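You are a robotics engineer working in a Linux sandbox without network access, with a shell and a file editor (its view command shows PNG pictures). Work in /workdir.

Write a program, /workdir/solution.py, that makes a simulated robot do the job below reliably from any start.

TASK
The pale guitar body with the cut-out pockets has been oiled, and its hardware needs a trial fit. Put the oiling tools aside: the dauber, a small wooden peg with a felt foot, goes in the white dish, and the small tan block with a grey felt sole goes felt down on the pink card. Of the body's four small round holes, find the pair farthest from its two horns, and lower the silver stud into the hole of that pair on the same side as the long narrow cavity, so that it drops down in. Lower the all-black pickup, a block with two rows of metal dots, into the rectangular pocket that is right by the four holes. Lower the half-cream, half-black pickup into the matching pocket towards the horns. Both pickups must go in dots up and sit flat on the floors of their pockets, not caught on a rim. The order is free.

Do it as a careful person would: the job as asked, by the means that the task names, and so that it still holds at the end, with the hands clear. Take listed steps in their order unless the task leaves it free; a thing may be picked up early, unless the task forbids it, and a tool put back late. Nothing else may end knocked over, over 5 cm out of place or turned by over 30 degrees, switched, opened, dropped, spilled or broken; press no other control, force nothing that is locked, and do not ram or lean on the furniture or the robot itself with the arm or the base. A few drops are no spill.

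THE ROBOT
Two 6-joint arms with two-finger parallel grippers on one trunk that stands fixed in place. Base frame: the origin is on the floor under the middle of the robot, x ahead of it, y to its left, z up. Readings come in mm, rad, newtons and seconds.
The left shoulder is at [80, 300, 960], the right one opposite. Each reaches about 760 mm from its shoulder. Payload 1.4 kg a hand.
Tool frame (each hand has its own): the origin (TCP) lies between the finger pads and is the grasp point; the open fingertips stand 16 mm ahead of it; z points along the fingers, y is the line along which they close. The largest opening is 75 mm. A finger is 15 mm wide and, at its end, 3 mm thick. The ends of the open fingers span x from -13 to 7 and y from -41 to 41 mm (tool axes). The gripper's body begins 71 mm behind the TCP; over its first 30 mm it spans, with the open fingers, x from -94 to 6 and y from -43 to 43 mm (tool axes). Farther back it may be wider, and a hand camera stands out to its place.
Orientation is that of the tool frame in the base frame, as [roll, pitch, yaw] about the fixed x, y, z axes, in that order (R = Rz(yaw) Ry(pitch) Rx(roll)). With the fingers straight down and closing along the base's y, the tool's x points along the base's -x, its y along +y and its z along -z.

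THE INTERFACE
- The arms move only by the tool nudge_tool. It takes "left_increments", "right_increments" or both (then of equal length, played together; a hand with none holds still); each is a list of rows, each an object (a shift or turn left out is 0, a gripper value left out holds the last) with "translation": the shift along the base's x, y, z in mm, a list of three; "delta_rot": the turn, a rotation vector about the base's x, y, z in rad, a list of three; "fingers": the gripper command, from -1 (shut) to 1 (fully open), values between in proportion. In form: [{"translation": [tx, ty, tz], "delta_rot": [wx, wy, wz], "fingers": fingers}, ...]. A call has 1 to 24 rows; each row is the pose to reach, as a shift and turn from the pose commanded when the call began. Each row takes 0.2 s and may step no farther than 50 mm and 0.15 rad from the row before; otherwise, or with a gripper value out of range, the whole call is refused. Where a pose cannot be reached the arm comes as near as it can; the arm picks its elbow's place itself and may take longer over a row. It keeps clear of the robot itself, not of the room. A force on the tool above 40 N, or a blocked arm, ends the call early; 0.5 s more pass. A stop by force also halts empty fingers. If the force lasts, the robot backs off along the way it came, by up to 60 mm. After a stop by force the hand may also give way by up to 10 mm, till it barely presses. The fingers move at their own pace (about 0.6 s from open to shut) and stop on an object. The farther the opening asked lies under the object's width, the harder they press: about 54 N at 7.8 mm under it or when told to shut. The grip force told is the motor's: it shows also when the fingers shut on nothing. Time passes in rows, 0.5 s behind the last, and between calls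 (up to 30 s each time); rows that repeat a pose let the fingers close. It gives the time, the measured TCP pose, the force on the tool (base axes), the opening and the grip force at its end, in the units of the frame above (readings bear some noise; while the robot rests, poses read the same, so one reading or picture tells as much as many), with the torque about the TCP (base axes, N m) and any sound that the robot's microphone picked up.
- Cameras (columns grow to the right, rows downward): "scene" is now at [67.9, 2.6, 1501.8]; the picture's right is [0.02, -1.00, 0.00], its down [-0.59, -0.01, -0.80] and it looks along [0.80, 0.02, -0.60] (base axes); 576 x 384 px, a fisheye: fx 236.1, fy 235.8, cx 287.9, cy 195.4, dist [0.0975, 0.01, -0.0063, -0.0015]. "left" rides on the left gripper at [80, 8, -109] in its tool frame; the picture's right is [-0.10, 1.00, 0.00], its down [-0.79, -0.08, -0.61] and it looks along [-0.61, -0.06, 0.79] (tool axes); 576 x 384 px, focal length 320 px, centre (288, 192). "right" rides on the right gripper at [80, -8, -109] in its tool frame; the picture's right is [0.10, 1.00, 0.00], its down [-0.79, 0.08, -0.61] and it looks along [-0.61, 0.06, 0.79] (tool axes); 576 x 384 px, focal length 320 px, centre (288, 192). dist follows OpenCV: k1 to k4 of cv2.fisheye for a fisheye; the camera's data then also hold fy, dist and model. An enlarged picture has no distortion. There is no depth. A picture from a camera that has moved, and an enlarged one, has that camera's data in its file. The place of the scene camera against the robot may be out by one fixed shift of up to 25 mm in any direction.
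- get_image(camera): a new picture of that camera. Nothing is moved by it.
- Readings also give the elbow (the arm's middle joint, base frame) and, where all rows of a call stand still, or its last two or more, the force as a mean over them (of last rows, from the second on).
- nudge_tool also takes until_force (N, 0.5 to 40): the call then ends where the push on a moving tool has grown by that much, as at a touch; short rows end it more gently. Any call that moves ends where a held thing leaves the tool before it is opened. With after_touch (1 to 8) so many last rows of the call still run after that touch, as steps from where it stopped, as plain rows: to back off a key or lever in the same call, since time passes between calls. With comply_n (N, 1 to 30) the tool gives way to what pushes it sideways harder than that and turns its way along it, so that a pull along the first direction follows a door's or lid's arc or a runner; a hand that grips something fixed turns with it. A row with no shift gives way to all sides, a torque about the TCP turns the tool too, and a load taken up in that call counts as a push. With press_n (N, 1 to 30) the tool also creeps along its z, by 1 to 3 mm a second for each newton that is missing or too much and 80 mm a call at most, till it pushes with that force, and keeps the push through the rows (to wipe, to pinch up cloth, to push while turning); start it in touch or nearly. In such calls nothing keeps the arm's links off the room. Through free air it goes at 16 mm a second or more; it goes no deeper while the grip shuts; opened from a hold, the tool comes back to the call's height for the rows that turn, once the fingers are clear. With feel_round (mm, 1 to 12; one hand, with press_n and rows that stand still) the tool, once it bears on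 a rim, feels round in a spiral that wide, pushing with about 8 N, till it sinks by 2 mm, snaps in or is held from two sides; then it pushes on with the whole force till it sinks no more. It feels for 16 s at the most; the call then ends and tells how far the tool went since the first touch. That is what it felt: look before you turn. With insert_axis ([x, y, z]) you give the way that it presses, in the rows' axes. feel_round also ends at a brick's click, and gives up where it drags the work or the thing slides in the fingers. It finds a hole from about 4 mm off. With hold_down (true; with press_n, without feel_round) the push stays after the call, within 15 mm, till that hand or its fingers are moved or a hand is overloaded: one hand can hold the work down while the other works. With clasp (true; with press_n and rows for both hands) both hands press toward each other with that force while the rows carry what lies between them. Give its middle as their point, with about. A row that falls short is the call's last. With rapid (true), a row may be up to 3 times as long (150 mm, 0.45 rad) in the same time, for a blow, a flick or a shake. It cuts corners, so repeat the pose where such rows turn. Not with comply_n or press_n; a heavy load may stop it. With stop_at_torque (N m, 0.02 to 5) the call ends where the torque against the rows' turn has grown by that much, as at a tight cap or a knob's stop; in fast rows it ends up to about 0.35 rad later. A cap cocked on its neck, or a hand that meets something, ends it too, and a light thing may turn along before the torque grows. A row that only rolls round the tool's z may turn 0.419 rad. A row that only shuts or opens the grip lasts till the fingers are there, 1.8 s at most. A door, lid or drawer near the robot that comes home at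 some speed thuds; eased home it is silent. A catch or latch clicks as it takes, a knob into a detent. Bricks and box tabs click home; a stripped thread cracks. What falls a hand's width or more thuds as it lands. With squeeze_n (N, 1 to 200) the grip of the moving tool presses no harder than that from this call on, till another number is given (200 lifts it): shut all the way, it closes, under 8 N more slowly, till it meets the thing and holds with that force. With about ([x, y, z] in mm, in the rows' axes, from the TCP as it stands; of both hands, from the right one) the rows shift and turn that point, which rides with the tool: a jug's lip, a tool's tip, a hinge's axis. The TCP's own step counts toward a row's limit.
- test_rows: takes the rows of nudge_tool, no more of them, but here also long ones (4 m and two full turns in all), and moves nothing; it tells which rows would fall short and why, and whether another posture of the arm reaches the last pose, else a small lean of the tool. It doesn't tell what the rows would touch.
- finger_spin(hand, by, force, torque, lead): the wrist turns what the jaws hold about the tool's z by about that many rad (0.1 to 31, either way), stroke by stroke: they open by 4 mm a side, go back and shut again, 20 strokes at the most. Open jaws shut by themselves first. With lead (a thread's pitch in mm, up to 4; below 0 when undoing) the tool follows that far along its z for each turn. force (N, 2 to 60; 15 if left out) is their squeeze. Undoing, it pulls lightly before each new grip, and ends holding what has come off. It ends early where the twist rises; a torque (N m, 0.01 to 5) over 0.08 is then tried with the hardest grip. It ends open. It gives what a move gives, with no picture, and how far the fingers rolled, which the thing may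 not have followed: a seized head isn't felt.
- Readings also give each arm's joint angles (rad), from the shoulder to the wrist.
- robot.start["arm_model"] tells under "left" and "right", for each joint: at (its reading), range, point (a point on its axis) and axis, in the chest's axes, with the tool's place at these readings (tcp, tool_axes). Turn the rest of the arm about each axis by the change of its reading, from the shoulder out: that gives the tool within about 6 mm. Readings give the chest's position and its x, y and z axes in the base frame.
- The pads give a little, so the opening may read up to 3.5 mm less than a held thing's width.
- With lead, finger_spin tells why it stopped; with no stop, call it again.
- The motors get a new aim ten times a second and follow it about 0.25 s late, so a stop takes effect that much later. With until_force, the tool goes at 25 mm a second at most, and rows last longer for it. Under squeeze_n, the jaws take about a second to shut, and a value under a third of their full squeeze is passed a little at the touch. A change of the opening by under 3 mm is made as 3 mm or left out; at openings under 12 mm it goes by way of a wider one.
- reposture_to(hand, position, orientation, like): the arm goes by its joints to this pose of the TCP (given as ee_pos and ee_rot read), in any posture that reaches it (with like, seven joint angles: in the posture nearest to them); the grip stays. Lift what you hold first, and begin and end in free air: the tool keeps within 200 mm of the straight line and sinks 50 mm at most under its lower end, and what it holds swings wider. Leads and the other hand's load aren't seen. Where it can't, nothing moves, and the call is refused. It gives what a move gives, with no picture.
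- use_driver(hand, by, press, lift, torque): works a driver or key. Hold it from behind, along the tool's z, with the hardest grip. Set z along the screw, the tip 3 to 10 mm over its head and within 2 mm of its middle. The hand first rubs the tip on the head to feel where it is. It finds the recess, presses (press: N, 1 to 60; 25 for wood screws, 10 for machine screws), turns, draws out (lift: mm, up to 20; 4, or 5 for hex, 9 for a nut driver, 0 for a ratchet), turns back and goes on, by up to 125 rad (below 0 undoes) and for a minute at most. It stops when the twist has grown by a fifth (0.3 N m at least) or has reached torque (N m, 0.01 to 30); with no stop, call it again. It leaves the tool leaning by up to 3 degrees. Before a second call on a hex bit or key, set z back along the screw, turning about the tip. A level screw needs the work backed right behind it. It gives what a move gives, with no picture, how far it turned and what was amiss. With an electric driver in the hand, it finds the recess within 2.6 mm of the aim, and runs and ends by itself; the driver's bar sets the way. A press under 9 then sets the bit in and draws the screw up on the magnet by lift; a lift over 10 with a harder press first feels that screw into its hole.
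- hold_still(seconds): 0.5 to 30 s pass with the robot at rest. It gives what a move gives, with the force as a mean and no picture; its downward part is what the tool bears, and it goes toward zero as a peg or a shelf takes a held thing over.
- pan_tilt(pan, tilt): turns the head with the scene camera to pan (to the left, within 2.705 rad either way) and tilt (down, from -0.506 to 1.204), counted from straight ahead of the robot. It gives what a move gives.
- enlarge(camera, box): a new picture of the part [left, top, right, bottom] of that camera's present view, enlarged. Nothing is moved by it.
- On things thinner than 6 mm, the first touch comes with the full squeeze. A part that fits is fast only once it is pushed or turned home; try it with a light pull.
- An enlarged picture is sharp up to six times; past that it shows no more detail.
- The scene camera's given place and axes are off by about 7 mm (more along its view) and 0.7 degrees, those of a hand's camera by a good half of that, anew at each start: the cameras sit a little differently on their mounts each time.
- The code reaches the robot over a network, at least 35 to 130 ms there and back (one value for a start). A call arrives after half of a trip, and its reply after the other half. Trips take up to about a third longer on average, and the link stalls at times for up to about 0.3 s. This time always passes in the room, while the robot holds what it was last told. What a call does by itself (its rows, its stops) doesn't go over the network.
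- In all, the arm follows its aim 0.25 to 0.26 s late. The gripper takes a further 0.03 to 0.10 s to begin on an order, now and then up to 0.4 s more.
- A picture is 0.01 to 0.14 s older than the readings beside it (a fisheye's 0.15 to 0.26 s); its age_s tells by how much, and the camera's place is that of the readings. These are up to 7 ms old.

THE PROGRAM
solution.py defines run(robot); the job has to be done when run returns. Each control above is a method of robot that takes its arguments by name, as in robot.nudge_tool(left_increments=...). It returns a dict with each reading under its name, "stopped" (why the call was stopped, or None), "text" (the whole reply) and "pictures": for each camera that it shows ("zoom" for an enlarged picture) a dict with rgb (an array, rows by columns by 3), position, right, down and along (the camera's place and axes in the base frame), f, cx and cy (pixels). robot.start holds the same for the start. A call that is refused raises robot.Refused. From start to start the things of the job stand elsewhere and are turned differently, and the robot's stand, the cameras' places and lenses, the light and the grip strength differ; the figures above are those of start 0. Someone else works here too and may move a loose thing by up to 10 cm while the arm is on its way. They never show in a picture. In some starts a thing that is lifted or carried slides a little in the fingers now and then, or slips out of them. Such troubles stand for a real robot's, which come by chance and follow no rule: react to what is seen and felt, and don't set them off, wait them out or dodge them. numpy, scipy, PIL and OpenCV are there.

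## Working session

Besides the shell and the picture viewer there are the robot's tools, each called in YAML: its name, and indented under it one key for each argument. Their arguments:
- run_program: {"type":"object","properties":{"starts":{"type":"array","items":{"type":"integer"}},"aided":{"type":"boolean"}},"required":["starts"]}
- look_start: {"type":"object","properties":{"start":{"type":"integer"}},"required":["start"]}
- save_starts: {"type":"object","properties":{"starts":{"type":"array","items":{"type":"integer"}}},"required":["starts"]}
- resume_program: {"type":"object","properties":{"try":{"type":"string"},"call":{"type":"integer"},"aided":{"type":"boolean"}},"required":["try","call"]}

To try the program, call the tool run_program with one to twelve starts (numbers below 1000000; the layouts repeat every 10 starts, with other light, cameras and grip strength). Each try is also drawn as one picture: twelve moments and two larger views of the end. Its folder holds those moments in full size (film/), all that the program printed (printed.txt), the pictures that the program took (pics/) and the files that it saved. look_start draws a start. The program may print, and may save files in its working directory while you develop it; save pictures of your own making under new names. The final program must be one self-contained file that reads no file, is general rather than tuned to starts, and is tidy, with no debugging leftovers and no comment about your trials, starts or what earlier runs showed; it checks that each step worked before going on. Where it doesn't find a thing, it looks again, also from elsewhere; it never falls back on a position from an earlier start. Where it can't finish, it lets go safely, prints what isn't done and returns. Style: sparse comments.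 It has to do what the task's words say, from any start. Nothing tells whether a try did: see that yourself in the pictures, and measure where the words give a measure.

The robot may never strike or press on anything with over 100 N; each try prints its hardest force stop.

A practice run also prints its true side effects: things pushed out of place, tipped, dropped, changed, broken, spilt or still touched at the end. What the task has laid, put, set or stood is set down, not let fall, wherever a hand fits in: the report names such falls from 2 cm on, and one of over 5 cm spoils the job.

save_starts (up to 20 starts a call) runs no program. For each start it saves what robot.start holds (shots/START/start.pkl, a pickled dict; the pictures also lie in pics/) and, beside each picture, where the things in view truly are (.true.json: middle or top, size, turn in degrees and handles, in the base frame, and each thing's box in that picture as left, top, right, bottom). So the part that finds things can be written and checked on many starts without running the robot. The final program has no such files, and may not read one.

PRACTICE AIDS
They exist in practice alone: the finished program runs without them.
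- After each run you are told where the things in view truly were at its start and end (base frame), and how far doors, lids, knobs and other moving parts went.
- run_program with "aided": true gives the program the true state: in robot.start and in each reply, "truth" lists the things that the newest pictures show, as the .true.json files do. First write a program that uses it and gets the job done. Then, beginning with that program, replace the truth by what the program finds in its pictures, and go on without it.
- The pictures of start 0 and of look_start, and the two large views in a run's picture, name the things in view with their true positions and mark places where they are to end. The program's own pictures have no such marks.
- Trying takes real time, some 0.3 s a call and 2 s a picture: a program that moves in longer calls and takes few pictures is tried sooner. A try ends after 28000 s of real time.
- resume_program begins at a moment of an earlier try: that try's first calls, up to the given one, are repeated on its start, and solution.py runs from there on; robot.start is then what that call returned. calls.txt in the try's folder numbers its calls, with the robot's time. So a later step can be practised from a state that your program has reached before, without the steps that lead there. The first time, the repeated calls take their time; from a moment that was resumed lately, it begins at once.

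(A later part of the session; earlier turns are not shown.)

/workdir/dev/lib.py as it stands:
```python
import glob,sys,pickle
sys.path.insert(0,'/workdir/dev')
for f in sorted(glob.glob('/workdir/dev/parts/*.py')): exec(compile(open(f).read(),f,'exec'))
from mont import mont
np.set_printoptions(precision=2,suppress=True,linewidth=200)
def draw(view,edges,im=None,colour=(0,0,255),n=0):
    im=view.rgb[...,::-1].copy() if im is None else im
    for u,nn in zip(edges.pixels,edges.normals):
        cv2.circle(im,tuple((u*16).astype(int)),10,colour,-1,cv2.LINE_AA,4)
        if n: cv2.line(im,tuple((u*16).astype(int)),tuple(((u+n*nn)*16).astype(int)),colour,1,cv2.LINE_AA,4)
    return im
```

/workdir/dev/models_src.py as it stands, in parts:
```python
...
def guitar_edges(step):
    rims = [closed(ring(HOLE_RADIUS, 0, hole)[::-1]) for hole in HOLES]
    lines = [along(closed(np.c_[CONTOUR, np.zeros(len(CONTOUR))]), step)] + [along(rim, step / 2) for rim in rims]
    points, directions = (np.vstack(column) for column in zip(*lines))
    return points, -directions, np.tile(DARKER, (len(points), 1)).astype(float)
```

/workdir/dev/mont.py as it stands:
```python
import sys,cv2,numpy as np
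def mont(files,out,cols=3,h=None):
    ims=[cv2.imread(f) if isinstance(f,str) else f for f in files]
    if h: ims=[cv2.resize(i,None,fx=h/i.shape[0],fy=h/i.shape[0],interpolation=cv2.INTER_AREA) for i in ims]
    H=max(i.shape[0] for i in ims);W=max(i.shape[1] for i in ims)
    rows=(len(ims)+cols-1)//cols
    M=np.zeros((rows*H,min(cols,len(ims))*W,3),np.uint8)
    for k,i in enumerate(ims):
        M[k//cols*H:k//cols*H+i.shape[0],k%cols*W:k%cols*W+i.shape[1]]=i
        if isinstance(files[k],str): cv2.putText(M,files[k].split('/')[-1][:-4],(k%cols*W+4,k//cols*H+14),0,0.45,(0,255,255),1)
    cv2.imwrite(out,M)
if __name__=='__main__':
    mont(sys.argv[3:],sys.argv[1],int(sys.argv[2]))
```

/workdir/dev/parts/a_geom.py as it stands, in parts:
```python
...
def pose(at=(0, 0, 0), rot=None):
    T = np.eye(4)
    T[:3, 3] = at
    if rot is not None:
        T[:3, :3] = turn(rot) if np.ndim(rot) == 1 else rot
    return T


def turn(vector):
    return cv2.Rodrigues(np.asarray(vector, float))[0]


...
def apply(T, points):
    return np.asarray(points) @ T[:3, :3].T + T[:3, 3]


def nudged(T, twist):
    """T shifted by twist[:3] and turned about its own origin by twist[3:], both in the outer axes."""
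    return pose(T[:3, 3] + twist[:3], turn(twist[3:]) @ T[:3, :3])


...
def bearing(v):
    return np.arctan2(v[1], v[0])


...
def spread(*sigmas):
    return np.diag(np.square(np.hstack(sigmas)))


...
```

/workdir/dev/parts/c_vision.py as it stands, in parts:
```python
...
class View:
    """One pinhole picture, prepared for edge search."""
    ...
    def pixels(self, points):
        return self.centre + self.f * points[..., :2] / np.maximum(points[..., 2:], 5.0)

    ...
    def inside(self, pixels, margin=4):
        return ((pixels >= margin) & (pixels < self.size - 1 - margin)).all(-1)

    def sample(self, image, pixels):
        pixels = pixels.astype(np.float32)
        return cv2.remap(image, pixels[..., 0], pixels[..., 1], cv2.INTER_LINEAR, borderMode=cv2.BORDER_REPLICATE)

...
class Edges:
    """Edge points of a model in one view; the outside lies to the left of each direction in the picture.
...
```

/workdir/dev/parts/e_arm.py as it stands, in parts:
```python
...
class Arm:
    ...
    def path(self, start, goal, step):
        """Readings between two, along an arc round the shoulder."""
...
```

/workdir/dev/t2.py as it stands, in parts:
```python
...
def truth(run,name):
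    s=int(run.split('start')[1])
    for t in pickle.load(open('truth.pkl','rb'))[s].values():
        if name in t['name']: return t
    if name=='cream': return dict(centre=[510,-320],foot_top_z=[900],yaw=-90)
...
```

run_program:
  starts: [20,21,22,23,24,25,26,27,28,29]

```text
start 20: the program ran to its end; ended at 11 s after 10 calls; force stops 0; side effects: none; picture: runs/009_start20/film.png
truly, at the start (base frame, mm): lower tailpiece hole top [572.0, 28.0, 916.0], turned -15.0 degrees; felt oil dauber middle [614.0, -163.0, 943.0], turned -90.0 degrees; white oil dish middle [670.0, -356.0, 918.0], turned 178.0 degrees; felt waxing block middle [580.0, 140.0, 958.0], turned -90.0 degrees; build card middle [491.0, 444.0, 901.0], turned -108.0 degrees; black pickup middle [562.0, 267.0, 910.0], turned 22.0 degrees; bridge pickup pocket top [613.0, -55.0, 924.0], turned -90.0 degrees; cream striped pickup middle [510.0, -270.0, 910.0], turned -90.0 degrees; neck pickup pocket top [614.0, -153.0, 924.0], turned -90.0 degrees; tool drawer middle [650.0, 370.0, 740.0], slid to 0.0 (shut 0.0, open 360.0); hardware drawer middle [650.0, -410.0, 740.0], slid to 0.0 (shut 0.0, open 360.0); drilled stud holder middle [755.0, -400.0, 911.0], turned -108.0 degrees; guitar body middle [619.0, -56.0, 921.0], turned -90.0 degrees; clamp drawer middle [650.0, -20.0, 740.0], slid to 0.0 (shut 0.0, open 360.0)
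truly, at the end (base frame, mm): bridge stud middle [600.0, -250.0, 918.0], turned -90.0 degrees; lower tailpiece hole top [572.0, 28.0, 916.0], turned -15.0 degrees; felt oil dauber middle [614.0, -163.0, 943.0], turned -90.0 degrees; white oil dish middle [670.0, -356.0, 918.0], turned 178.0 degrees; felt waxing block middle [580.0, 140.0, 958.0], turned -90.0 degrees; build card middle [491.0, 444.0, 901.0], turned -108.0 degrees; black pickup middle [562.0, 267.0, 910.0], turned 22.0 degrees; bridge pickup pocket top [613.0, -55.0, 924.0], turned -90.0 degrees; cream striped pickup middle [510.0, -270.0, 910.0], turned -90.0 degrees; neck pickup pocket top [614.0, -153.0, 924.0], turned -90.0 degrees
truly, parts that move: tool drawer slides from 0 (shut) to 360 (open) mm: 0 at the start, 0 to 0 on the way, 0 at the end; hardware drawer slides from 0 (shut) to 360 (open) mm: 0 at the start, 0 to 0 on the way, 0 at the end; clamp drawer slides from 0 (shut) to 360 (open) mm: 0 at the start, 0 to 0 on the way, 0 at the end
[ 300.   559.9 1105. ] 0.8995036842019257
[ 301.8 -559.5 1099.7] 0.9332325147381599

start 21: the program ran to its end; ended at 11 s after 10 calls; force stops 0; side effects: none; picture: runs/009_start21/film.png
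truly, at the start (base frame, mm): lower tailpiece hole top [522.0, 28.0, 916.0], turned -15.0 degrees; felt oil dauber middle [564.0, -163.0, 943.0], turned -90.0 degrees; felt waxing block middle [530.0, 140.0, 958.0], turned -90.0 degrees; build card middle [460.0, 447.0, 901.0], turned 138.0 degrees; black pickup middle [567.0, 328.0, 910.0], turned -121.0 degrees; bridge pickup pocket top [563.0, -55.0, 924.0], turned -90.0 degrees; cream striped pickup middle [460.0, -270.0, 910.0], turned -90.0 degrees; neck pickup pocket top [564.0, -153.0, 924.0], turned -90.0 degrees; tool drawer middle [600.0, 370.0, 740.0], slid to 0.0 (shut 0.0, open 360.0); hardware drawer middle [600.0, -410.0, 740.0], slid to 0.0 (shut 0.0, open 360.0); guitar body middle [569.0, -56.0, 921.0], turned -90.0 degrees; drilled stud holder middle [705.0, -400.0, 911.0], turned -108.0 degrees; clamp drawer middle [600.0, -20.0, 740.0], slid to 0.0 (shut 0.0, open 360.0)
truly, at the end (base frame, mm): bridge stud middle [550.0, -250.0, 918.0], turned -90.0 degrees; lower tailpiece hole top [522.0, 28.0, 916.0], turned -15.0 degrees; felt oil dauber middle [564.0, -163.0, 943.0], turned -90.0 degrees; white oil dish middle [501.0, -419.0, 918.0], turned 48.0 degrees; felt waxing block middle [530.0, 140.0, 958.0], turned -90.0 degrees; build card middle [460.0, 447.0, 901.0], turned 138.0 degrees; black pickup middle [567.0, 328.0, 910.0], turned -121.0 degrees; bridge pickup pocket top [563.0, -55.0, 924.0], turned -90.0 degrees; cream striped pickup middle [460.0, -270.0, 910.0], turned -90.0 degrees; neck pickup pocket top [564.0, -153.0, 924.0], turned -90.0 degrees
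truly, parts that move: tool drawer slides from 0 (shut) to 360 (open) mm: 0 at the start, 0 to 0 on the way, 0 at the end; hardware drawer slides from 0 (shut) to 360 (open) mm: 0 at the start, 0 to 0 on the way, 0 at the end; clamp drawer slides from 0 (shut) to 360 (open) mm: 0 at the start, 0 to 0 on the way, 0 at the end
[ 299.2  555.8 1102. ] 0.9262961507914318
[ 299.1 -558.5 1099.8] 0.9266135547426335

start 22: the program ran to its end; ended at 12 s after 10 calls; force stops 0; side effects: none; picture: runs/009_start22/film.png
truly, at the start (base frame, mm): lower tailpiece hole top [522.0, 28.0, 916.0], turned -15.0 degrees; felt oil dauber middle [564.0, -163.0, 943.0], turned -90.0 degrees; felt waxing block middle [530.0, 140.0, 958.0], turned -90.0 degrees; black pickup middle [474.0, 311.0, 910.0], turned -49.0 degrees; bridge pickup pocket top [563.0, -55.0, 924.0], turned -90.0 degrees; cream striped pickup middle [460.0, -270.0, 910.0], turned -90.0 degrees; neck pickup pocket top [564.0, -153.0, 924.0], turned -90.0 degrees; tool drawer middle [600.0, 370.0, 740.0], slid to 0.0 (shut 0.0, open 360.0); hardware drawer middle [600.0, -410.0, 740.0], slid to 0.0 (shut 0.0, open 360.0); guitar body middle [569.0, -56.0, 921.0], turned -90.0 degrees; drilled stud holder middle [705.0, -400.0, 911.0], turned -108.0 degrees; clamp drawer middle [600.0, -20.0, 740.0], slid to 0.0 (shut 0.0, open 360.0)
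truly, at the end (base frame, mm): bridge stud middle [550.0, -250.0, 918.0], turned -90.0 degrees; lower tailpiece hole top [522.0, 28.0, 916.0], turned -15.0 degrees; felt oil dauber middle [564.0, -163.0, 943.0], turned -90.0 degrees; white oil dish middle [538.0, -420.0, 918.0], turned -34.0 degrees; felt waxing block middle [530.0, 140.0, 958.0], turned -90.0 degrees; build card middle [542.0, 436.0, 901.0], turned -59.0 degrees; black pickup middle [474.0, 311.0, 910.0], turned -49.0 degrees; bridge pickup pocket top [563.0, -55.0, 924.0], turned -90.0 degrees; cream striped pickup middle [460.0, -270.0, 910.0], turned -90.0 degrees; neck pickup pocket top [564.0, -153.0, 924.0], turned -90.0 degrees; wooden mallet middle [712.0, 505.0, 930.0], turned 88.0 degrees
truly, parts that move: tool drawer slides from 0 (shut) to 360 (open) mm: 0 at the start, 0 to 0 on the way, 0 at the end; hardware drawer slides from 0 (shut) to 360 (open) mm: 0 at the start, 0 to 0 on the way, 0 at the end; clamp drawer slides from 0 (shut) to 360 (open) mm: 0 at the start, 0 to 0 on the way, 0 at the end
[ 299.8  558.7 1096.7] 0.9281957841880186
[ 298.8 -556.8 1098.5] 0.935345914664504

start 23: the program ran to its end; ended at 12 s after 10 calls; force stops 0; side effects: none; picture: runs/009_start23/film.png
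truly, at the start (base frame, mm): bridge stud middle [600.0, -200.0, 918.0], turned -90.0 degrees; lower tailpiece hole top [572.0, 78.0, 916.0], turned -15.0 degrees; felt oil dauber middle [614.0, -113.0, 943.0], turned -90.0 degrees; white oil dish middle [636.0, -332.0, 918.0], turned 49.0 degrees; felt waxing block middle [580.0, 190.0, 958.0], turned -90.0 degrees; build card middle [488.0, 367.0, 901.0], turned -72.0 degrees; bridge pickup pocket top [613.0, -5.0, 924.0], turned -90.0 degrees; cream striped pickup middle [510.0, -220.0, 910.0], turned -90.0 degrees; neck pickup pocket top [614.0, -103.0, 924.0], turned -90.0 degrees; hardware drawer middle [650.0, -360.0, 740.0], slid to 0.0 (shut 0.0, open 360.0); tool drawer middle [650.0, 420.0, 740.0], slid to 0.0 (shut 0.0, open 360.0); guitar body middle [619.0, -6.0, 921.0], turned -90.0 degrees; drilled stud holder middle [755.0, -350.0, 911.0], turned -108.0 degrees; clamp drawer middle [650.0, 30.0, 740.0], slid to 0.0 (shut 0.0, open 360.0)
truly, at the end (base frame, mm): lower tailpiece hole top [572.0, 78.0, 916.0], turned -15.0 degrees; felt oil dauber middle [614.0, -113.0, 943.0], turned -90.0 degrees; white oil dish middle [636.0, -332.0, 918.0], turned 49.0 degrees; felt waxing block middle [580.0, 190.0, 958.0], turned -90.0 degrees; build card middle [488.0, 367.0, 901.0], turned -72.0 degrees; black pickup middle [597.0, 404.0, 910.0], turned 96.0 degrees; bridge pickup pocket top [613.0, -5.0, 924.0], turned -90.0 degrees; cream striped pickup middle [510.0, -220.0, 910.0], turned -90.0 degrees; neck pickup pocket top [614.0, -103.0, 924.0], turned -90.0 degrees
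truly, parts that move: hardware drawer slides from 0 (shut) to 360 (open) mm: 0 at the start, 0 to 0 on the way, 0 at the end; tool drawer slides from 0 (shut) to 360 (open) mm: 0 at the start, 0 to 0 on the way, 0 at the end; clamp drawer slides from 0 (shut) to 360 (open) mm: 0 at the start, 0 to 0 on the way, 0 at the end
[ 303.7  559.8 1103.1] 0.9044837886705652
[ 301.  -557.5 1102.8] 0.9253043099080358

start 24: the program ran to its end; ended at 11 s after 10 calls; force stops 0; side effects: none; picture: runs/009_start24/film.png
truly, at the start (base frame, mm): lower tailpiece hole top [572.0, 78.0, 916.0], turned -15.0 degrees; felt oil dauber middle [614.0, -113.0, 943.0], turned -90.0 degrees; felt waxing block middle [580.0, 190.0, 958.0], turned -90.0 degrees; build card middle [502.0, 415.0, 901.0], turned 172.0 degrees; black pickup middle [593.0, 260.0, 910.0], turned 95.0 degrees; bridge pickup pocket top [613.0, -5.0, 924.0], turned -90.0 degrees; cream striped pickup middle [510.0, -220.0, 910.0], turned -90.0 degrees; neck pickup pocket top [614.0, -103.0, 924.0], turned -90.0 degrees; hardware drawer middle [650.0, -360.0, 740.0], slid to 0.0 (shut 0.0, open 360.0); tool drawer middle [650.0, 420.0, 740.0], slid to 0.0 (shut 0.0, open 360.0); guitar body middle [619.0, -6.0, 921.0], turned -90.0 degrees; drilled stud holder middle [755.0, -350.0, 911.0], turned -108.0 degrees; clamp drawer middle [650.0, 30.0, 740.0], slid to 0.0 (shut 0.0, open 360.0)
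truly, at the end (base frame, mm): lower tailpiece hole top [572.0, 78.0, 916.0], turned -15.0 degrees; felt oil dauber middle [614.0, -113.0, 943.0], turned -90.0 degrees; white oil dish middle [599.0, -400.0, 918.0], turned 128.0 degrees; felt waxing block middle [580.0, 190.0, 958.0], turned -90.0 degrees; build card middle [502.0, 415.0, 901.0], turned 172.0 degrees; black pickup middle [593.0, 260.0, 910.0], turned 95.0 degrees; bridge pickup pocket top [613.0, -5.0, 924.0], turned -90.0 degrees; cream striped pickup middle [510.0, -220.0, 910.0], turned -90.0 degrees; neck pickup pocket top [614.0, -103.0, 924.0], turned -90.0 degrees
truly, parts that move: hardware drawer slides from 0 (shut) to 360 (open) mm: 0 at the start, 0 to 0 on the way, 0 at the end; tool drawer slides from 0 (shut) to 360 (open) mm: 0 at the start, 0 to 0 on the way, 0 at the end; clamp drawer slides from 0 (shut) to 360 (open) mm: 0 at the start, 0 to 0 on the way, 0 at the end
[ 302.2  560.3 1103.7] 0.9033653149725691
[ 301.8 -559.3 1102.5] 0.9173633234431406

start 25: the program ran to its end; ended at 11 s after 10 calls; force stops 0; side effects: none; picture: runs/009_start25/film.png
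truly, at the start (base frame, mm): lower tailpiece hole top [522.0, 28.0, 916.0], turned -15.0 degrees; felt oil dauber middle [564.0, -163.0, 943.0], turned -90.0 degrees; white oil dish middle [591.0, -431.0, 918.0], turned -80.0 degrees; felt waxing block middle [530.0, 140.0, 958.0], turned -90.0 degrees; build card middle [439.0, 428.0, 901.0], turned 177.0 degrees; black pickup middle [468.0, 315.0, 910.0], turned 127.0 degrees; bridge pickup pocket top [563.0, -55.0, 924.0], turned -90.0 degrees; cream striped pickup middle [460.0, -270.0, 910.0], turned -90.0 degrees; neck pickup pocket top [564.0, -153.0, 924.0], turned -90.0 degrees; tool drawer middle [600.0, 370.0, 740.0], slid to 0.0 (shut 0.0, open 360.0); hardware drawer middle [600.0, -410.0, 740.0], slid to 0.0 (shut 0.0, open 360.0); guitar body middle [569.0, -56.0, 921.0], turned -90.0 degrees; drilled stud holder middle [705.0, -400.0, 911.0], turned -108.0 degrees; clamp drawer middle [600.0, -20.0, 740.0], slid to 0.0 (shut 0.0, open 360.0)
truly, at the end (base frame, mm): bridge stud middle [550.0, -250.0, 918.0], turned -90.0 degrees; lower tailpiece hole top [522.0, 28.0, 916.0], turned -15.0 degrees; felt oil dauber middle [564.0, -163.0, 943.0], turned -90.0 degrees; white oil dish middle [591.0, -431.0, 918.0], turned -80.0 degrees; felt waxing block middle [530.0, 140.0, 958.0], turned -90.0 degrees; build card middle [439.0, 428.0, 901.0], turned 177.0 degrees; black pickup middle [468.0, 315.0, 910.0], turned 127.0 degrees; bridge pickup pocket top [563.0, -55.0, 924.0], turned -90.0 degrees; cream striped pickup middle [460.0, -270.0, 910.0], turned -90.0 degrees; neck pickup pocket top [564.0, -153.0, 924.0], turned -90.0 degrees
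truly, parts that move: tool drawer slides from 0 (shut) to 360 (open) mm: 0 at the start, 0 to 0 on the way, 0 at the end; hardware drawer slides from 0 (shut) to 360 (open) mm: 0 at the start, 0 to 0 on the way, 0 at the end; clamp drawer slides from 0 (shut) to 360 (open) mm: 0 at the start, 0 to 0 on the way, 0 at the end
[ 299.7  557.  1100.9] 0.9311686088185032
[ 297.7 -556.  1103. ] 0.9237076608067847

start 26: the program ran to its end; ended at 12 s after 10 calls; force stops 0; side effects: none; picture: runs/009_start26/film.png
truly, at the start (base frame, mm): lower tailpiece hole top [572.0, -22.0, 916.0], turned -15.0 degrees; felt oil dauber middle [614.0, -213.0, 943.0], turned -90.0 degrees; felt waxing block middle [580.0, 90.0, 958.0], turned -90.0 degrees; build card middle [633.0, 349.0, 901.0], turned 88.0 degrees; black pickup middle [686.0, 230.0, 910.0], turned -19.0 degrees; bridge pickup pocket top [613.0, -105.0, 924.0], turned -90.0 degrees; neck pickup pocket top [614.0, -203.0, 924.0], turned -90.0 degrees; tool drawer middle [650.0, 320.0, 740.0], slid to 0.0 (shut 0.0, open 360.0); hardware drawer middle [650.0, -460.0, 740.0], slid to 0.0 (shut 0.0, open 360.0); guitar body middle [619.0, -106.0, 921.0], turned -90.0 degrees; clamp drawer middle [650.0, -70.0, 740.0], slid to 0.0 (shut 0.0, open 360.0); drilled stud holder middle [755.0, -450.0, 911.0], turned -108.0 degrees; wooden mallet middle [762.0, 455.0, 930.0], turned 88.0 degrees
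truly, at the end (base frame, mm): bridge stud middle [600.0, -300.0, 918.0], turned -90.0 degrees; lower tailpiece hole top [572.0, -22.0, 916.0], turned -15.0 degrees; felt oil dauber middle [614.0, -213.0, 943.0], turned -90.0 degrees; white oil dish middle [636.0, -383.0, 918.0], turned -77.0 degrees; felt waxing block middle [580.0, 90.0, 958.0], turned -90.0 degrees; build card middle [633.0, 349.0, 901.0], turned 88.0 degrees; black pickup middle [686.0, 230.0, 910.0], turned -19.0 degrees; bridge pickup pocket top [613.0, -105.0, 924.0], turned -90.0 degrees; cream striped pickup middle [510.0, -320.0, 910.0], turned -90.0 degrees; neck pickup pocket top [614.0, -203.0, 924.0], turned -90.0 degrees
truly, parts that move: tool drawer slides from 0 (shut) to 360 (open) mm: 0 at the start, 0 to 0 on the way, 0 at the end; hardware drawer slides from 0 (shut) to 360 (open) mm: 0 at the start, 0 to 0 on the way, 0 at the end; clamp drawer slides from 0 (shut) to 360 (open) mm: 0 at the start, 0 to 0 on the way, 0 at the end
[ 302.1  558.2 1102.6] 0.9131617015136546
[ 303.  -558.8 1102.2] 0.9072017163083053

start 27: the program ran to its end; ended at 11 s after 10 calls; force stops 0; side effects: none; picture: runs/009_start27/film.png
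truly, at the start (base frame, mm): bridge stud middle [550.0, -250.0, 918.0], turned -90.0 degrees; lower tailpiece hole top [522.0, 28.0, 916.0], turned -15.0 degrees; felt oil dauber middle [564.0, -163.0, 943.0], turned -90.0 degrees; white oil dish middle [497.0, -395.0, 918.0], turned -118.0 degrees; felt waxing block middle [530.0, 140.0, 958.0], turned -90.0 degrees; build card middle [482.0, 449.0, 901.0], turned 67.0 degrees; black pickup middle [612.0, 243.0, 910.0], turned 103.0 degrees; bridge pickup pocket top [563.0, -55.0, 924.0], turned -90.0 degrees; cream striped pickup middle [460.0, -270.0, 910.0], turned -90.0 degrees; neck pickup pocket top [564.0, -153.0, 924.0], turned -90.0 degrees; tool drawer middle [600.0, 370.0, 740.0], slid to 0.0 (shut 0.0, open 360.0); hardware drawer middle [600.0, -410.0, 740.0], slid to 0.0 (shut 0.0, open 360.0); guitar body middle [569.0, -56.0, 921.0], turned -90.0 degrees; drilled stud holder middle [705.0, -400.0, 911.0], turned -108.0 degrees; clamp drawer middle [600.0, -20.0, 740.0], slid to 0.0 (shut 0.0, open 360.0)
truly, at the end (base frame, mm): bridge stud middle [550.0, -250.0, 918.0], turned -90.0 degrees; lower tailpiece hole top [522.0, 28.0, 916.0], turned -15.0 degrees; felt oil dauber middle [564.0, -163.0, 943.0], turned -90.0 degrees; white oil dish middle [497.0, -395.0, 918.0], turned -118.0 degrees; felt waxing block middle [530.0, 140.0, 958.0], turned -90.0 degrees; build card middle [482.0, 449.0, 901.0], turned 67.0 degrees; black pickup middle [612.0, 243.0, 910.0], turned 103.0 degrees; bridge pickup pocket top [563.0, -55.0, 924.0], turned -90.0 degrees; cream striped pickup middle [460.0, -270.0, 910.0], turned -90.0 degrees; neck pickup pocket top [564.0, -153.0, 924.0], turned -90.0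 degrees
truly, parts that move: tool drawer slides from 0 (shut) to 360 (open) mm: 0 at the start, 0 to 0 on the way, 0 at the end; hardware drawer slides from 0 (shut) to 360 (open) mm: 0 at the start, 0 to 0 on the way, 0 at the end; clamp drawer slides from 0 (shut) to 360 (open) mm: 0 at the start, 0 to 0 on the way, 0 at the end
[ 297.4  558.  1105.1] 0.910813374195951
[ 297.5 -559.1 1102.6] 0.9210261624885587

start 28: the program ran to its end; ended at 12 s after 10 calls; force stops 0; side effects: none; picture: runs/009_start28/film.png
truly, at the start (base frame, mm): lower tailpiece hole top [522.0, 78.0, 916.0], turned -15.0 degrees; felt oil dauber middle [564.0, -113.0, 943.0], turned -90.0 degrees; white oil dish middle [584.0, -450.0, 918.0], turned 3.0 degrees; felt waxing block middle [530.0, 190.0, 958.0], turned -90.0 degrees; build card middle [447.0, 302.0, 901.0], turned 76.0 degrees; black pickup middle [559.0, 351.0, 910.0], turned 31.0 degrees; bridge pickup pocket top [563.0, -5.0, 924.0], turned -90.0 degrees; cream striped pickup middle [460.0, -220.0, 910.0], turned -90.0 degrees; neck pickup pocket top [564.0, -103.0, 924.0], turned -90.0 degrees; hardware drawer middle [600.0, -360.0, 740.0], slid to 0.0 (shut 0.0, open 360.0); tool drawer middle [600.0, 420.0, 740.0], slid to 0.0 (shut 0.0, open 360.0); guitar body middle [569.0, -6.0, 921.0], turned -90.0 degrees; drilled stud holder middle [705.0, -350.0, 911.0], turned -108.0 degrees; clamp drawer middle [600.0, 30.0, 740.0], slid to 0.0 (shut 0.0, open 360.0)
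truly, at the end (base frame, mm): lower tailpiece hole top [522.0, 78.0, 916.0], turned -15.0 degrees; felt oil dauber middle [564.0, -113.0, 943.0], turned -90.0 degrees; white oil dish middle [584.0, -450.0, 918.0], turned 3.0 degrees; felt waxing block middle [530.0, 190.0, 958.0], turned -90.0 degrees; build card middle [447.0, 302.0, 901.0], turned 76.0 degrees; black pickup middle [559.0, 351.0, 910.0], turned 31.0 degrees; bridge pickup pocket top [563.0, -5.0, 924.0], turned -90.0 degrees; cream striped pickup middle [460.0, -220.0, 910.0], turned -90.0 degrees; neck pickup pocket top [564.0, -103.0, 924.0], turned -90.0 degrees; wooden mallet middle [712.0, 555.0, 930.0], turned 88.0 degrees
truly, parts that move: hardware drawer slides from 0 (shut) to 360 (open) mm: 0 at the start, 0 to 0 on the way, 0 at the end; tool drawer slides from 0 (shut) to 360 (open) mm: 0 at the start, 0 to 0 on the way, 0 at the end; clamp drawer slides from 0 (shut) to 360 (open) mm: 0 at the start, 0 to 0 on the way, 0 at the end
[ 300.1  558.5 1096.8] 0.9345029490285017
[ 298.2 -557.6 1102.7] 0.9270676128185382

start 29: the program ran to its end; ended at 12 s after 10 calls; force stops 0; side effects: none; picture: runs/009_start29/film.png
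truly, at the start (base frame, mm): lower tailpiece hole top [522.0, 28.0, 916.0], turned -15.0 degrees; felt oil dauber middle [564.0, -163.0, 943.0], turned -90.0 degrees; white oil dish middle [547.0, -370.0, 918.0], turned -52.0 degrees; felt waxing block middle [530.0, 140.0, 958.0], turned -90.0 degrees; build card middle [447.0, 485.0, 901.0], turned -134.0 degrees; black pickup middle [469.0, 287.0, 910.0], turned -159.0 degrees; bridge pickup pocket top [563.0, -55.0, 924.0], turned -90.0 degrees; cream striped pickup middle [460.0, -270.0, 910.0], turned -90.0 degrees; neck pickup pocket top [564.0, -153.0, 924.0], turned -90.0 degrees; tool drawer middle [600.0, 370.0, 740.0], slid to 0.0 (shut 0.0, open 360.0); hardware drawer middle [600.0, -410.0, 740.0], slid to 0.0 (shut 0.0, open 360.0); guitar body middle [569.0, -56.0, 921.0], turned -90.0 degrees; drilled stud holder middle [705.0, -400.0, 911.0], turned -108.0 degrees; clamp drawer middle [600.0, -20.0, 740.0], slid to 0.0 (shut 0.0, open 360.0)
truly, at the end (base frame, mm): bridge stud middle [550.0, -250.0, 918.0], turned -90.0 degrees; lower tailpiece hole top [522.0, 28.0, 916.0], turned -15.0 degrees; felt oil dauber middle [564.0, -163.0, 943.0], turned -90.0 degrees; white oil dish middle [547.0, -370.0, 918.0], turned -52.0 degrees; felt waxing block middle [530.0, 140.0, 958.0], turned -90.0 degrees; build card middle [447.0, 485.0, 901.0], turned -134.0 degrees; black pickup middle [469.0, 287.0, 910.0], turned -159.0 degrees; bridge pickup pocket top [563.0, -55.0, 924.0], turned -90.0 degrees; cream striped pickup middle [460.0, -270.0, 910.0], turned -90.0 degrees; neck pickup pocket top [564.0, -153.0, 924.0], turned -90.0 degrees
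truly, parts that move: tool drawer slides from 0 (shut) to 360 (open) mm: 0 at the start, 0 to 0 on the way, 0 at the end; hardware drawer slides from 0 (shut) to 360 (open) mm: 0 at the start, 0 to 0 on the way, 0 at the end; clamp drawer slides from 0 (shut) to 360 (open) mm: 0 at the start, 0 to 0 on the way, 0 at the end
[ 298.9  558.3 1101.4] 0.9209922184745358
[ 301.9 -556.2 1100.2] 0.9189606118861087
```

```bash
cd /workdir/dev; cat >> lib.py <<'E'
import json,os
from PIL import Image
def load(path):
    p=json.load(open(path[:-4]+'.json'));p['rgb']=np.array(Image.open(path).convert('RGB'));return p
def zooms(run): return [load(f) for f in sorted(glob.glob(f'/workdir/runs/{run}/pics/*_zoom.png'))]
TRUTH=pickle.load(open('/workdir/dev/truth.pkl','rb'))
E
python3 - <<'E'
import pickle
T=pickle.load(open('truth.pkl','rb'))
for l,c,y in ((1,(501,-419),48),(2,(538,-420),-34),(4,(599,-400),128),(6,(636,-383),-77)): T[l]['white oil dish']=dict(name='white oil dish',centre=[*c,918],yaw=y,foot_top_z=[900,937])
T[3]['black pickup']=dict(name='black pickup',centre=[597,404,910],yaw=96,foot_top_z=[900,919])
T[3]['bridge stud']=dict(name='bridge stud',centre=[600,-200,918],yaw=-90,foot_top_z=[900,937])
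T[6]['cream striped pickup']=dict(name='cream striped pickup',centre=[510,-320,910],yaw=-90,foot_top_z=[900,919])
pickle.dump(T,open('truth.pkl','wb'))
E
cat > t3.py <<'E'
from lib import *
ims=[]
for s in range(20,30):
    V=[View(p) for p in zooms(f'009_start{s}')]
    X,Y=np.meshgrid(np.arange(860,330,-1.5),np.arange(700,-700,-1.5),indexing='ij');P=np.dstack([X,Y,np.full_like(X,915)])
    acc=0;w=0
    for v in V:
        px=v.pixels(apply(inv(v.told),P));k=np.clip(np.minimum(px,v.size-1-px).min(-1),0,None)[...,None]**4
        acc=acc+k*v.sample(v.rgb,px);w=w+k
    ims.append((acc/np.maximum(w,1e-6))[...,::-1].astype(np.uint8))
print([(v.f,v.centre) for v in V])
mont(ims,'../m.png',2)
E
python3 t3.py
```

```text
[(620.3, array([754.7, 224.9])), (812.7, array([488.4, 214.8])), (813.3, array([ 89.3, 214.9])), (622.6, array([-178.6,  224.8]))]
```

View /workdir/m.png

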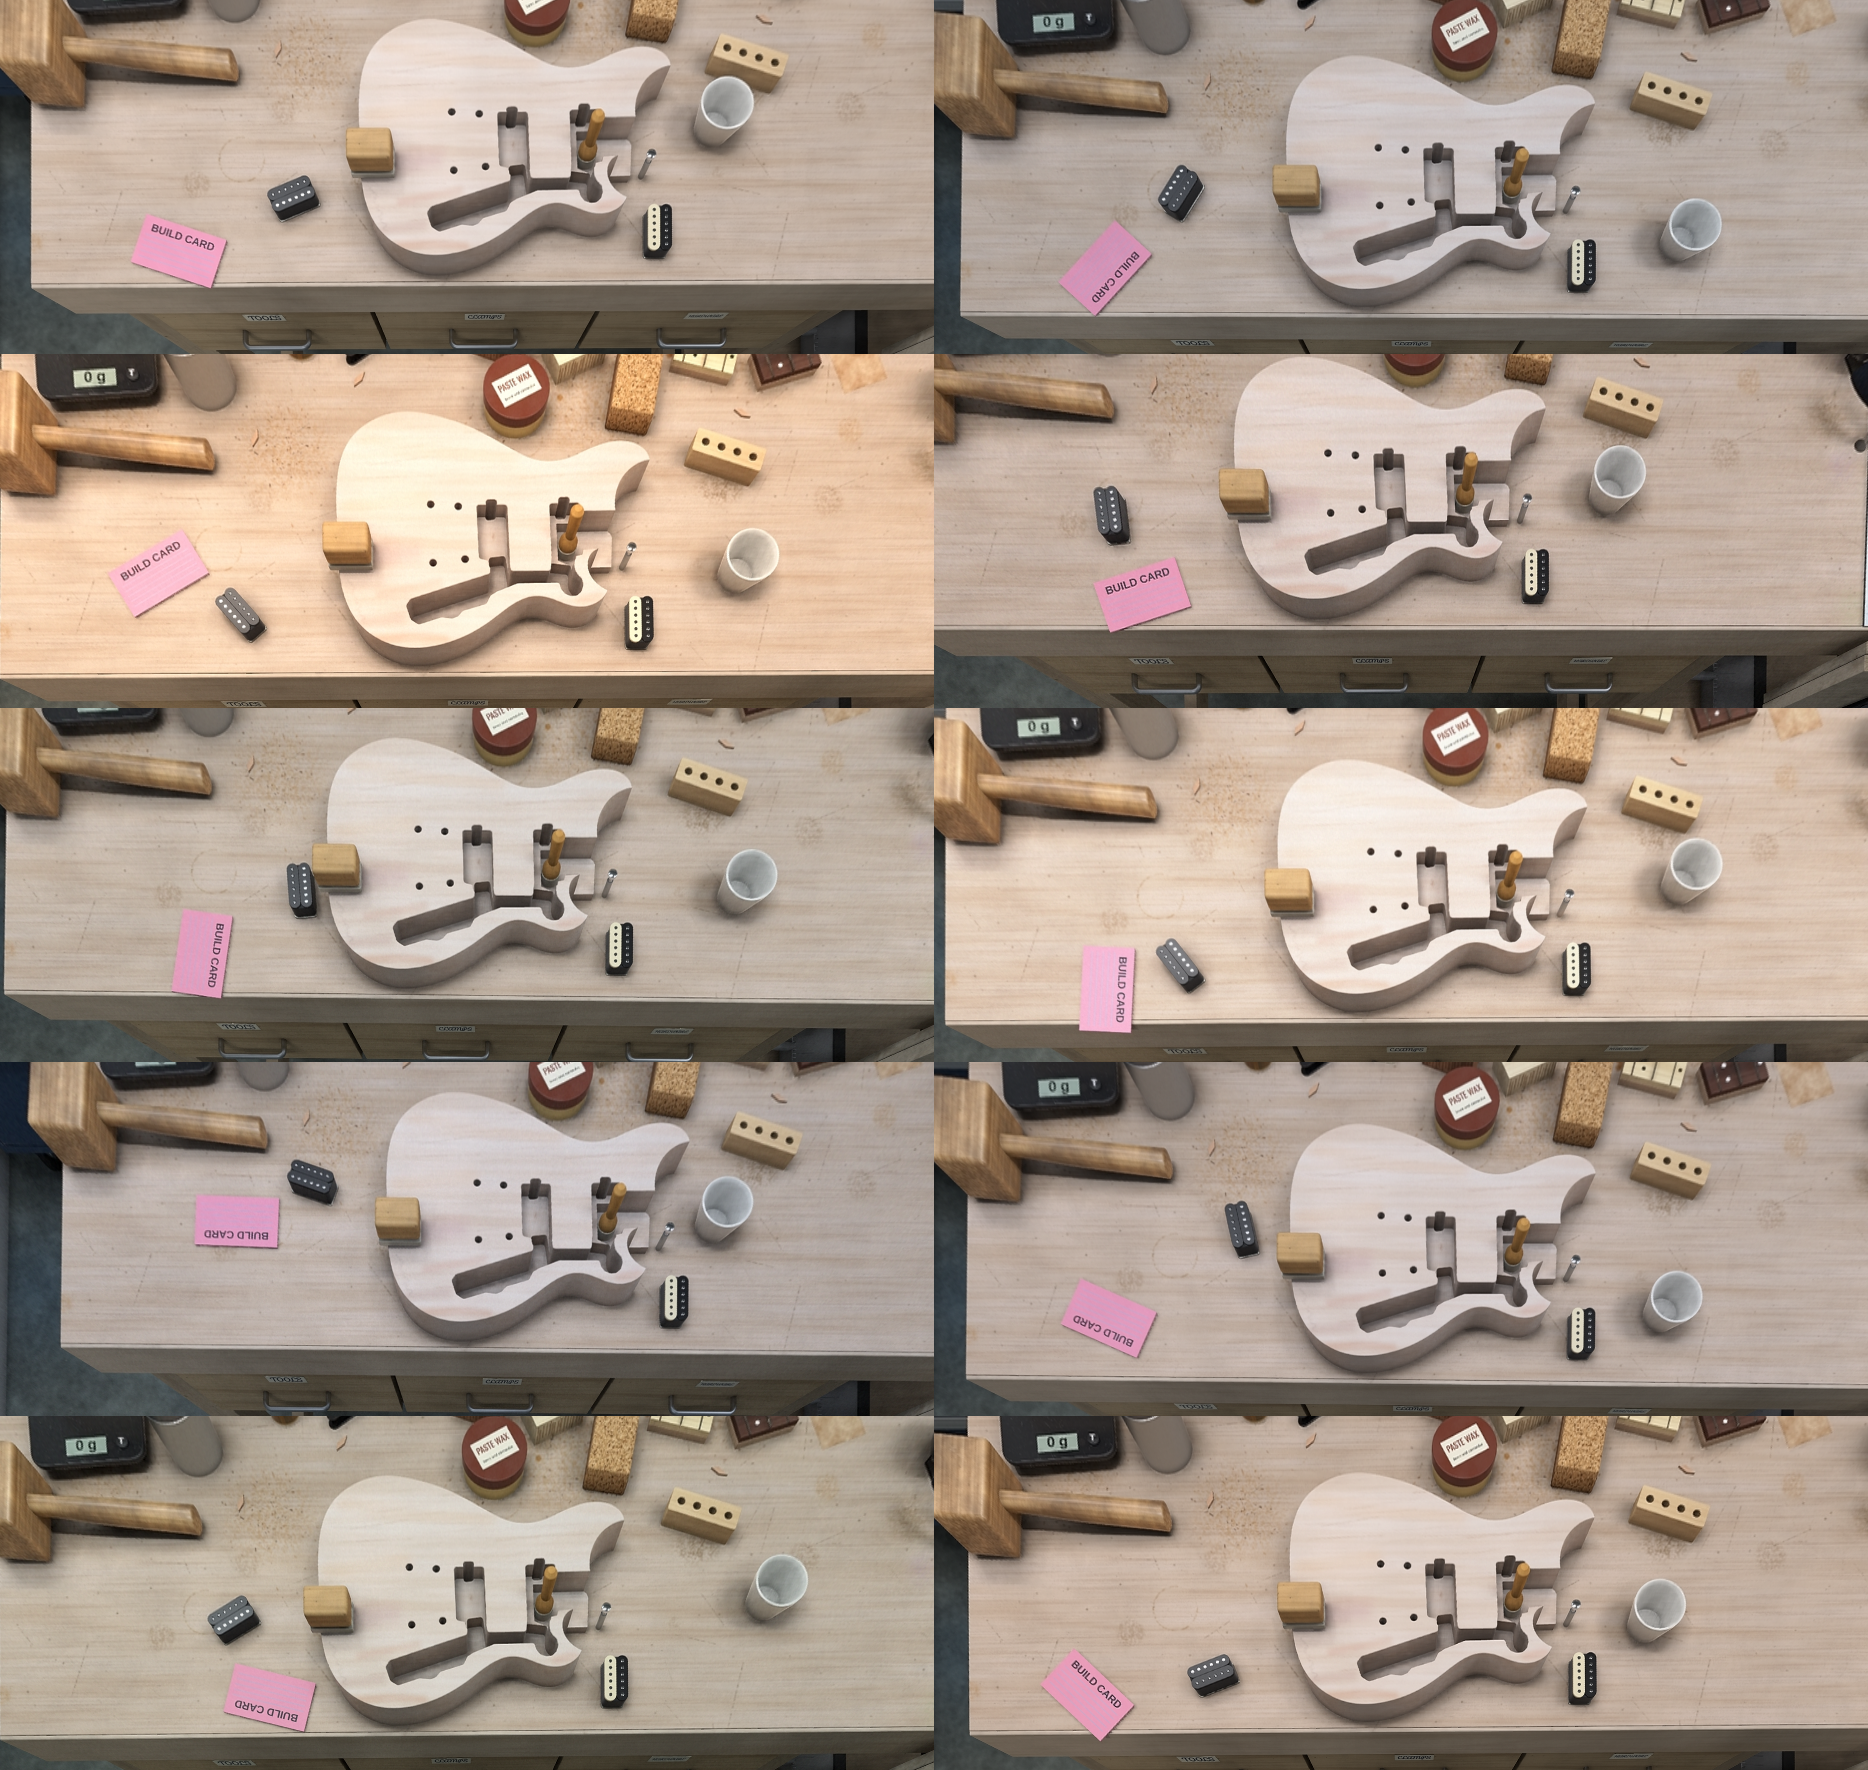

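```bash
cd /workdir/dev; cat > t4.py <<'E'
from lib import *
import time
GE=guitar_edges(3.0)
gm=lambda v,T:Edges(v,T,*GE)
def plan_view(V,eye,z,step):
    X,Y=np.meshgrid(np.arange(330,900,step),np.arange(-720,720,step),indexing='ij');P=np.dstack([X,Y,np.full_like(X,z)])
    acc=0;w=0
    for v in V:
        px=v.pixels(apply(inv(eye),P));k=np.clip(np.minimum(px,v.size-1-px).min(-1),0,None)[...,None]**4
        acc=acc+k*v.sample(v.rgb,px);w=w+k
    return (acc/np.maximum(w,1e-6)).astype(np.float32),P
def find_guitar(V):
    im,P=plan_view(V,V[0].told,TOP,4.0)
    g=cv2.GaussianBlur(np.log(im.mean(2)+5),(0,0),1.0);gr=np.dstack(np.gradient(g));gr=(gr/(np.linalg.norm(gr,axis=2,keepdims=True)+0.03)).astype(np.float32)
    gr=cv2.GaussianBlur(gr,(0,0),1.2);best=(-1,)
    gr=np.pad(gr,((60,60),(60,60),(0,0)))
    for yaw in np.arange(0,360,4)*DEG:
        R=turn(yaw*UP);k=np.zeros((121,121,2),np.float32);at=((GE[0]@R.T)[:,:2]/4).round().astype(int)+60
        np.add.at(k,(at[:,0],at[:,1]),np.cross(GE[1]@R.T,UP)[:,:2])
        s=cv2.matchTemplate(gr,k,cv2.TM_CCORR);i=np.unravel_index(s.argmax(),s.shape)
        if s[i]>best[0]: best=(s[i],pose(P[i],yaw*UP))
    return best
out={}
rows={}
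for s in range(20,30):
    V=[View(p) for p in zooms(f'009_start{s}')];t=time.time()
    sc,G=find_guitar(V);t1=time.time()-t
    r=fit(V[1:3],gm,lambda x:inv(nudged(V[0].told,x[:6]))@nudged(G,np.r_[0,0,0,0,0,x[6]]),spread([20]*3,[.7*DEG]*3,5*DEG),[14,14,10,10,8,6,4,3,2])
    G=nudged(G,np.r_[0,0,0,0,0,r.x[6]]);eye=nudged(V[0].told,r.x[:6]);tr=TRUTH[s%10];g=np.array(tr['guitar body']['centre'])
    print(s,round(sc),G[:2,3]-g[:2],round(bearing(G[:,0])/DEG,2),r.x[:3],r.x[3:6]/DEG,round(r.share,2),round(t1,2))
    W=G@pose((0,.9,-TOP),UP*-0.68*DEG)@pose((-g[0],-g[1],0));out[s]=(eye,G,W)
    im,P=plan_view(V,eye,BENCH,3.0);ben=np.median(im[50:130,60:420].reshape(-1,3),0)
    def col(name,pts,tag):
        t=tr[name];O=W@pose((*t['centre'][:2],t['foot_top_z'][0]),UP*(t['yaw']+90)*DEG);c=[]
        for v in V:
            px=v.pixels(apply(inv(eye)@O,np.array(pts,float)))
            if v.inside(px).all(): c=v.sample(cv2.GaussianBlur(v.rgb,(0,0),1),px[None])[0].astype(float)
        l=np.log((np.median(c,0)+8)/(ben+8));rows.setdefault(tag,[]).append([l[1],l[0]-l[1],l[2]-l[1]])
    col('bridge stud',[(-4,1,z) for z in(6,10,14,18)],'shank');col('bridge stud',[(0,0,36.5),(2,0,36),(0,2,36),(0,-2,36)],'head')
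    col('felt oil dauber',[(-6,1,z) for z in(30,40,50)],'peg');col('felt oil dauber',[(0,0,64)],'pegtop')
    col('felt waxing block',[(0,0,32),(0,10,32)],'blocktop');col('felt waxing block',[(0,0,32)],'x');col('felt waxing block',[(-19,0,18)],'blockside');col('felt waxing block',[(-20,0,3)],'felt')
    col('white oil dish',[(0,0,30),(5,5,36),(-5,5,36),(5,-5,36),(-5,-5,36)],'dish');col('build card',[(0,0,2),(10,10,2),(-10,-10,2),(10,-10,2),(-10,10,2)],'card')
    col('black pickup',[(x,y,18.4) for x in(-20,0,20) for y in(-13,-4,4,13)],'black');col('cream striped pickup',[(x,y,18.4) for x in(-20,0,20) for y in(4,13)],'cream');col('cream striped pickup',[(x,y,18.4) for x in(-20,0,20) for y in(-4,-13)],'creamblack')
    col('drilled stud holder',[(0,12,22)],'holder');col('guitar body',[(x,y,42) for x in(80,60) for y in(0,50,100)],'top');col('guitar body',[(-5,2,24)],'floor');col('guitar body',[(32,12,33)],'wall')
for k,v in rows.items(): v=np.array(v);print(k.ljust(10),v.mean(0),v.min(0),v.max(0))
pickle.dump(out,open('eyes.pkl','wb'))
E
python3 t4.py
```

```text
20 486 [ 11. -12.] 0.78 [ 15.12  -3.58 -14.12] [ 0.25 -0.05 -0.04] 0.97 0.74
21 518 [9. 0.] 0.3 [ 7.48 -2.47 -9.48] [ 0.21 -0.13 -0.02] 0.98 1.33
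22 467 [ 5. 16.] 1.24 [ 12.14   2.22 -24.01] [-0.51 -0.61  0.01] 0.98 1.32
23 450 [27. 18.] 1.22 [25.15  5.1  -1.44] [-0.77  1.14  0.03] 0.98 1.31
24 528 [ -5. -10.] 0.13 [-0.34  1.92 -1.81] [-0.07 -0.06  0.02] 0.97 1.19
25 491 [13.  8.] 1.24 [  5.71   1.81 -16.75] [-0.44 -0.47  0.  ] 0.98 0.87
26 516 [-1.  6.] 0.19 [-0.47  2.29  0.51] [-0.11 -0.09  0.02] 0.97 0.82
27 523 [ 1. -4.] 0.06 [ 5.04 -1.27 -0.56] [ 0.03  0.17 -0.01] 0.98 0.89
28 505 [ 5. -2.] 1.07 [ 5.66 -3.43 -3.48] [ 0.22  0.13 -0.06] 0.98 0.83
29 511 [ 9. -4.] 0.99 [ 2.36 -2.49 -0.39] [ 0.17  0.13 -0.04] 0.98 0.84
shank      [-0.5  -0.01 -0.01] [-0.52 -0.02 -0.03] [-0.49  0.01  0.01]
head       [-0.77 -0.09  0.06] [-0.82 -0.11  0.03] [-0.72 -0.08  0.1 ]
peg        [-0.87  0.24 -0.47] [-0.92  0.22 -0.49] [-0.82  0.27 -0.45]
pegtop     [-0.11  0.15 -0.43] [-0.12  0.13 -0.44] [-0.09  0.16 -0.41]
blocktop   [-0.05  0.08 -0.22] [-0.07  0.07 -0.23] [-0.03  0.09 -0.21]
x          [-0.05  0.08 -0.22] [-0.06  0.07 -0.23] [-0.02  0.09 -0.21]
blockside  [-0.8   0.19 -0.33] [-0.9   0.17 -0.35] [-0.71  0.22 -0.3 ]
felt       [-0.71 -0.02 -0.01] [-0.8  -0.03 -0.04] [-0.62 -0.    0.  ]
dish       [-0.22 -0.09  0.06] [-0.26 -0.11  0.05] [-0.18 -0.08  0.07]
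card       [-0.08  0.21  0.24] [-0.11  0.1   0.23] [-0.06  0.26  0.26]
black      [-0.62 -0.11  0.11] [-0.85 -0.12  0.1 ] [-0.46 -0.1   0.12]
cream      [ 0.21 -0.07 -0.04] [ 0.15 -0.15 -0.06] [ 0.23 -0.06 -0.01]
creamblack [-1.4  -0.1   0.11] [-1.44 -0.12  0.07] [-1.36 -0.06  0.14]
holder     [-1.05  0.12 -0.29] [-1.15  0.1  -0.33] [-0.94  0.15 -0.25]
top        [ 0.17 -0.05  0.04] [ 0.14 -0.13  0.03] [ 0.19 -0.03  0.05]
floor      [ 0.01 -0.03  0.03] [-0.01 -0.04  0.02] [ 0.03 -0.02  0.04]
wall       [-0.8   0.04  0.  ] [-0.87  0.01 -0.  ] [-0.72  0.07  0.01]
```

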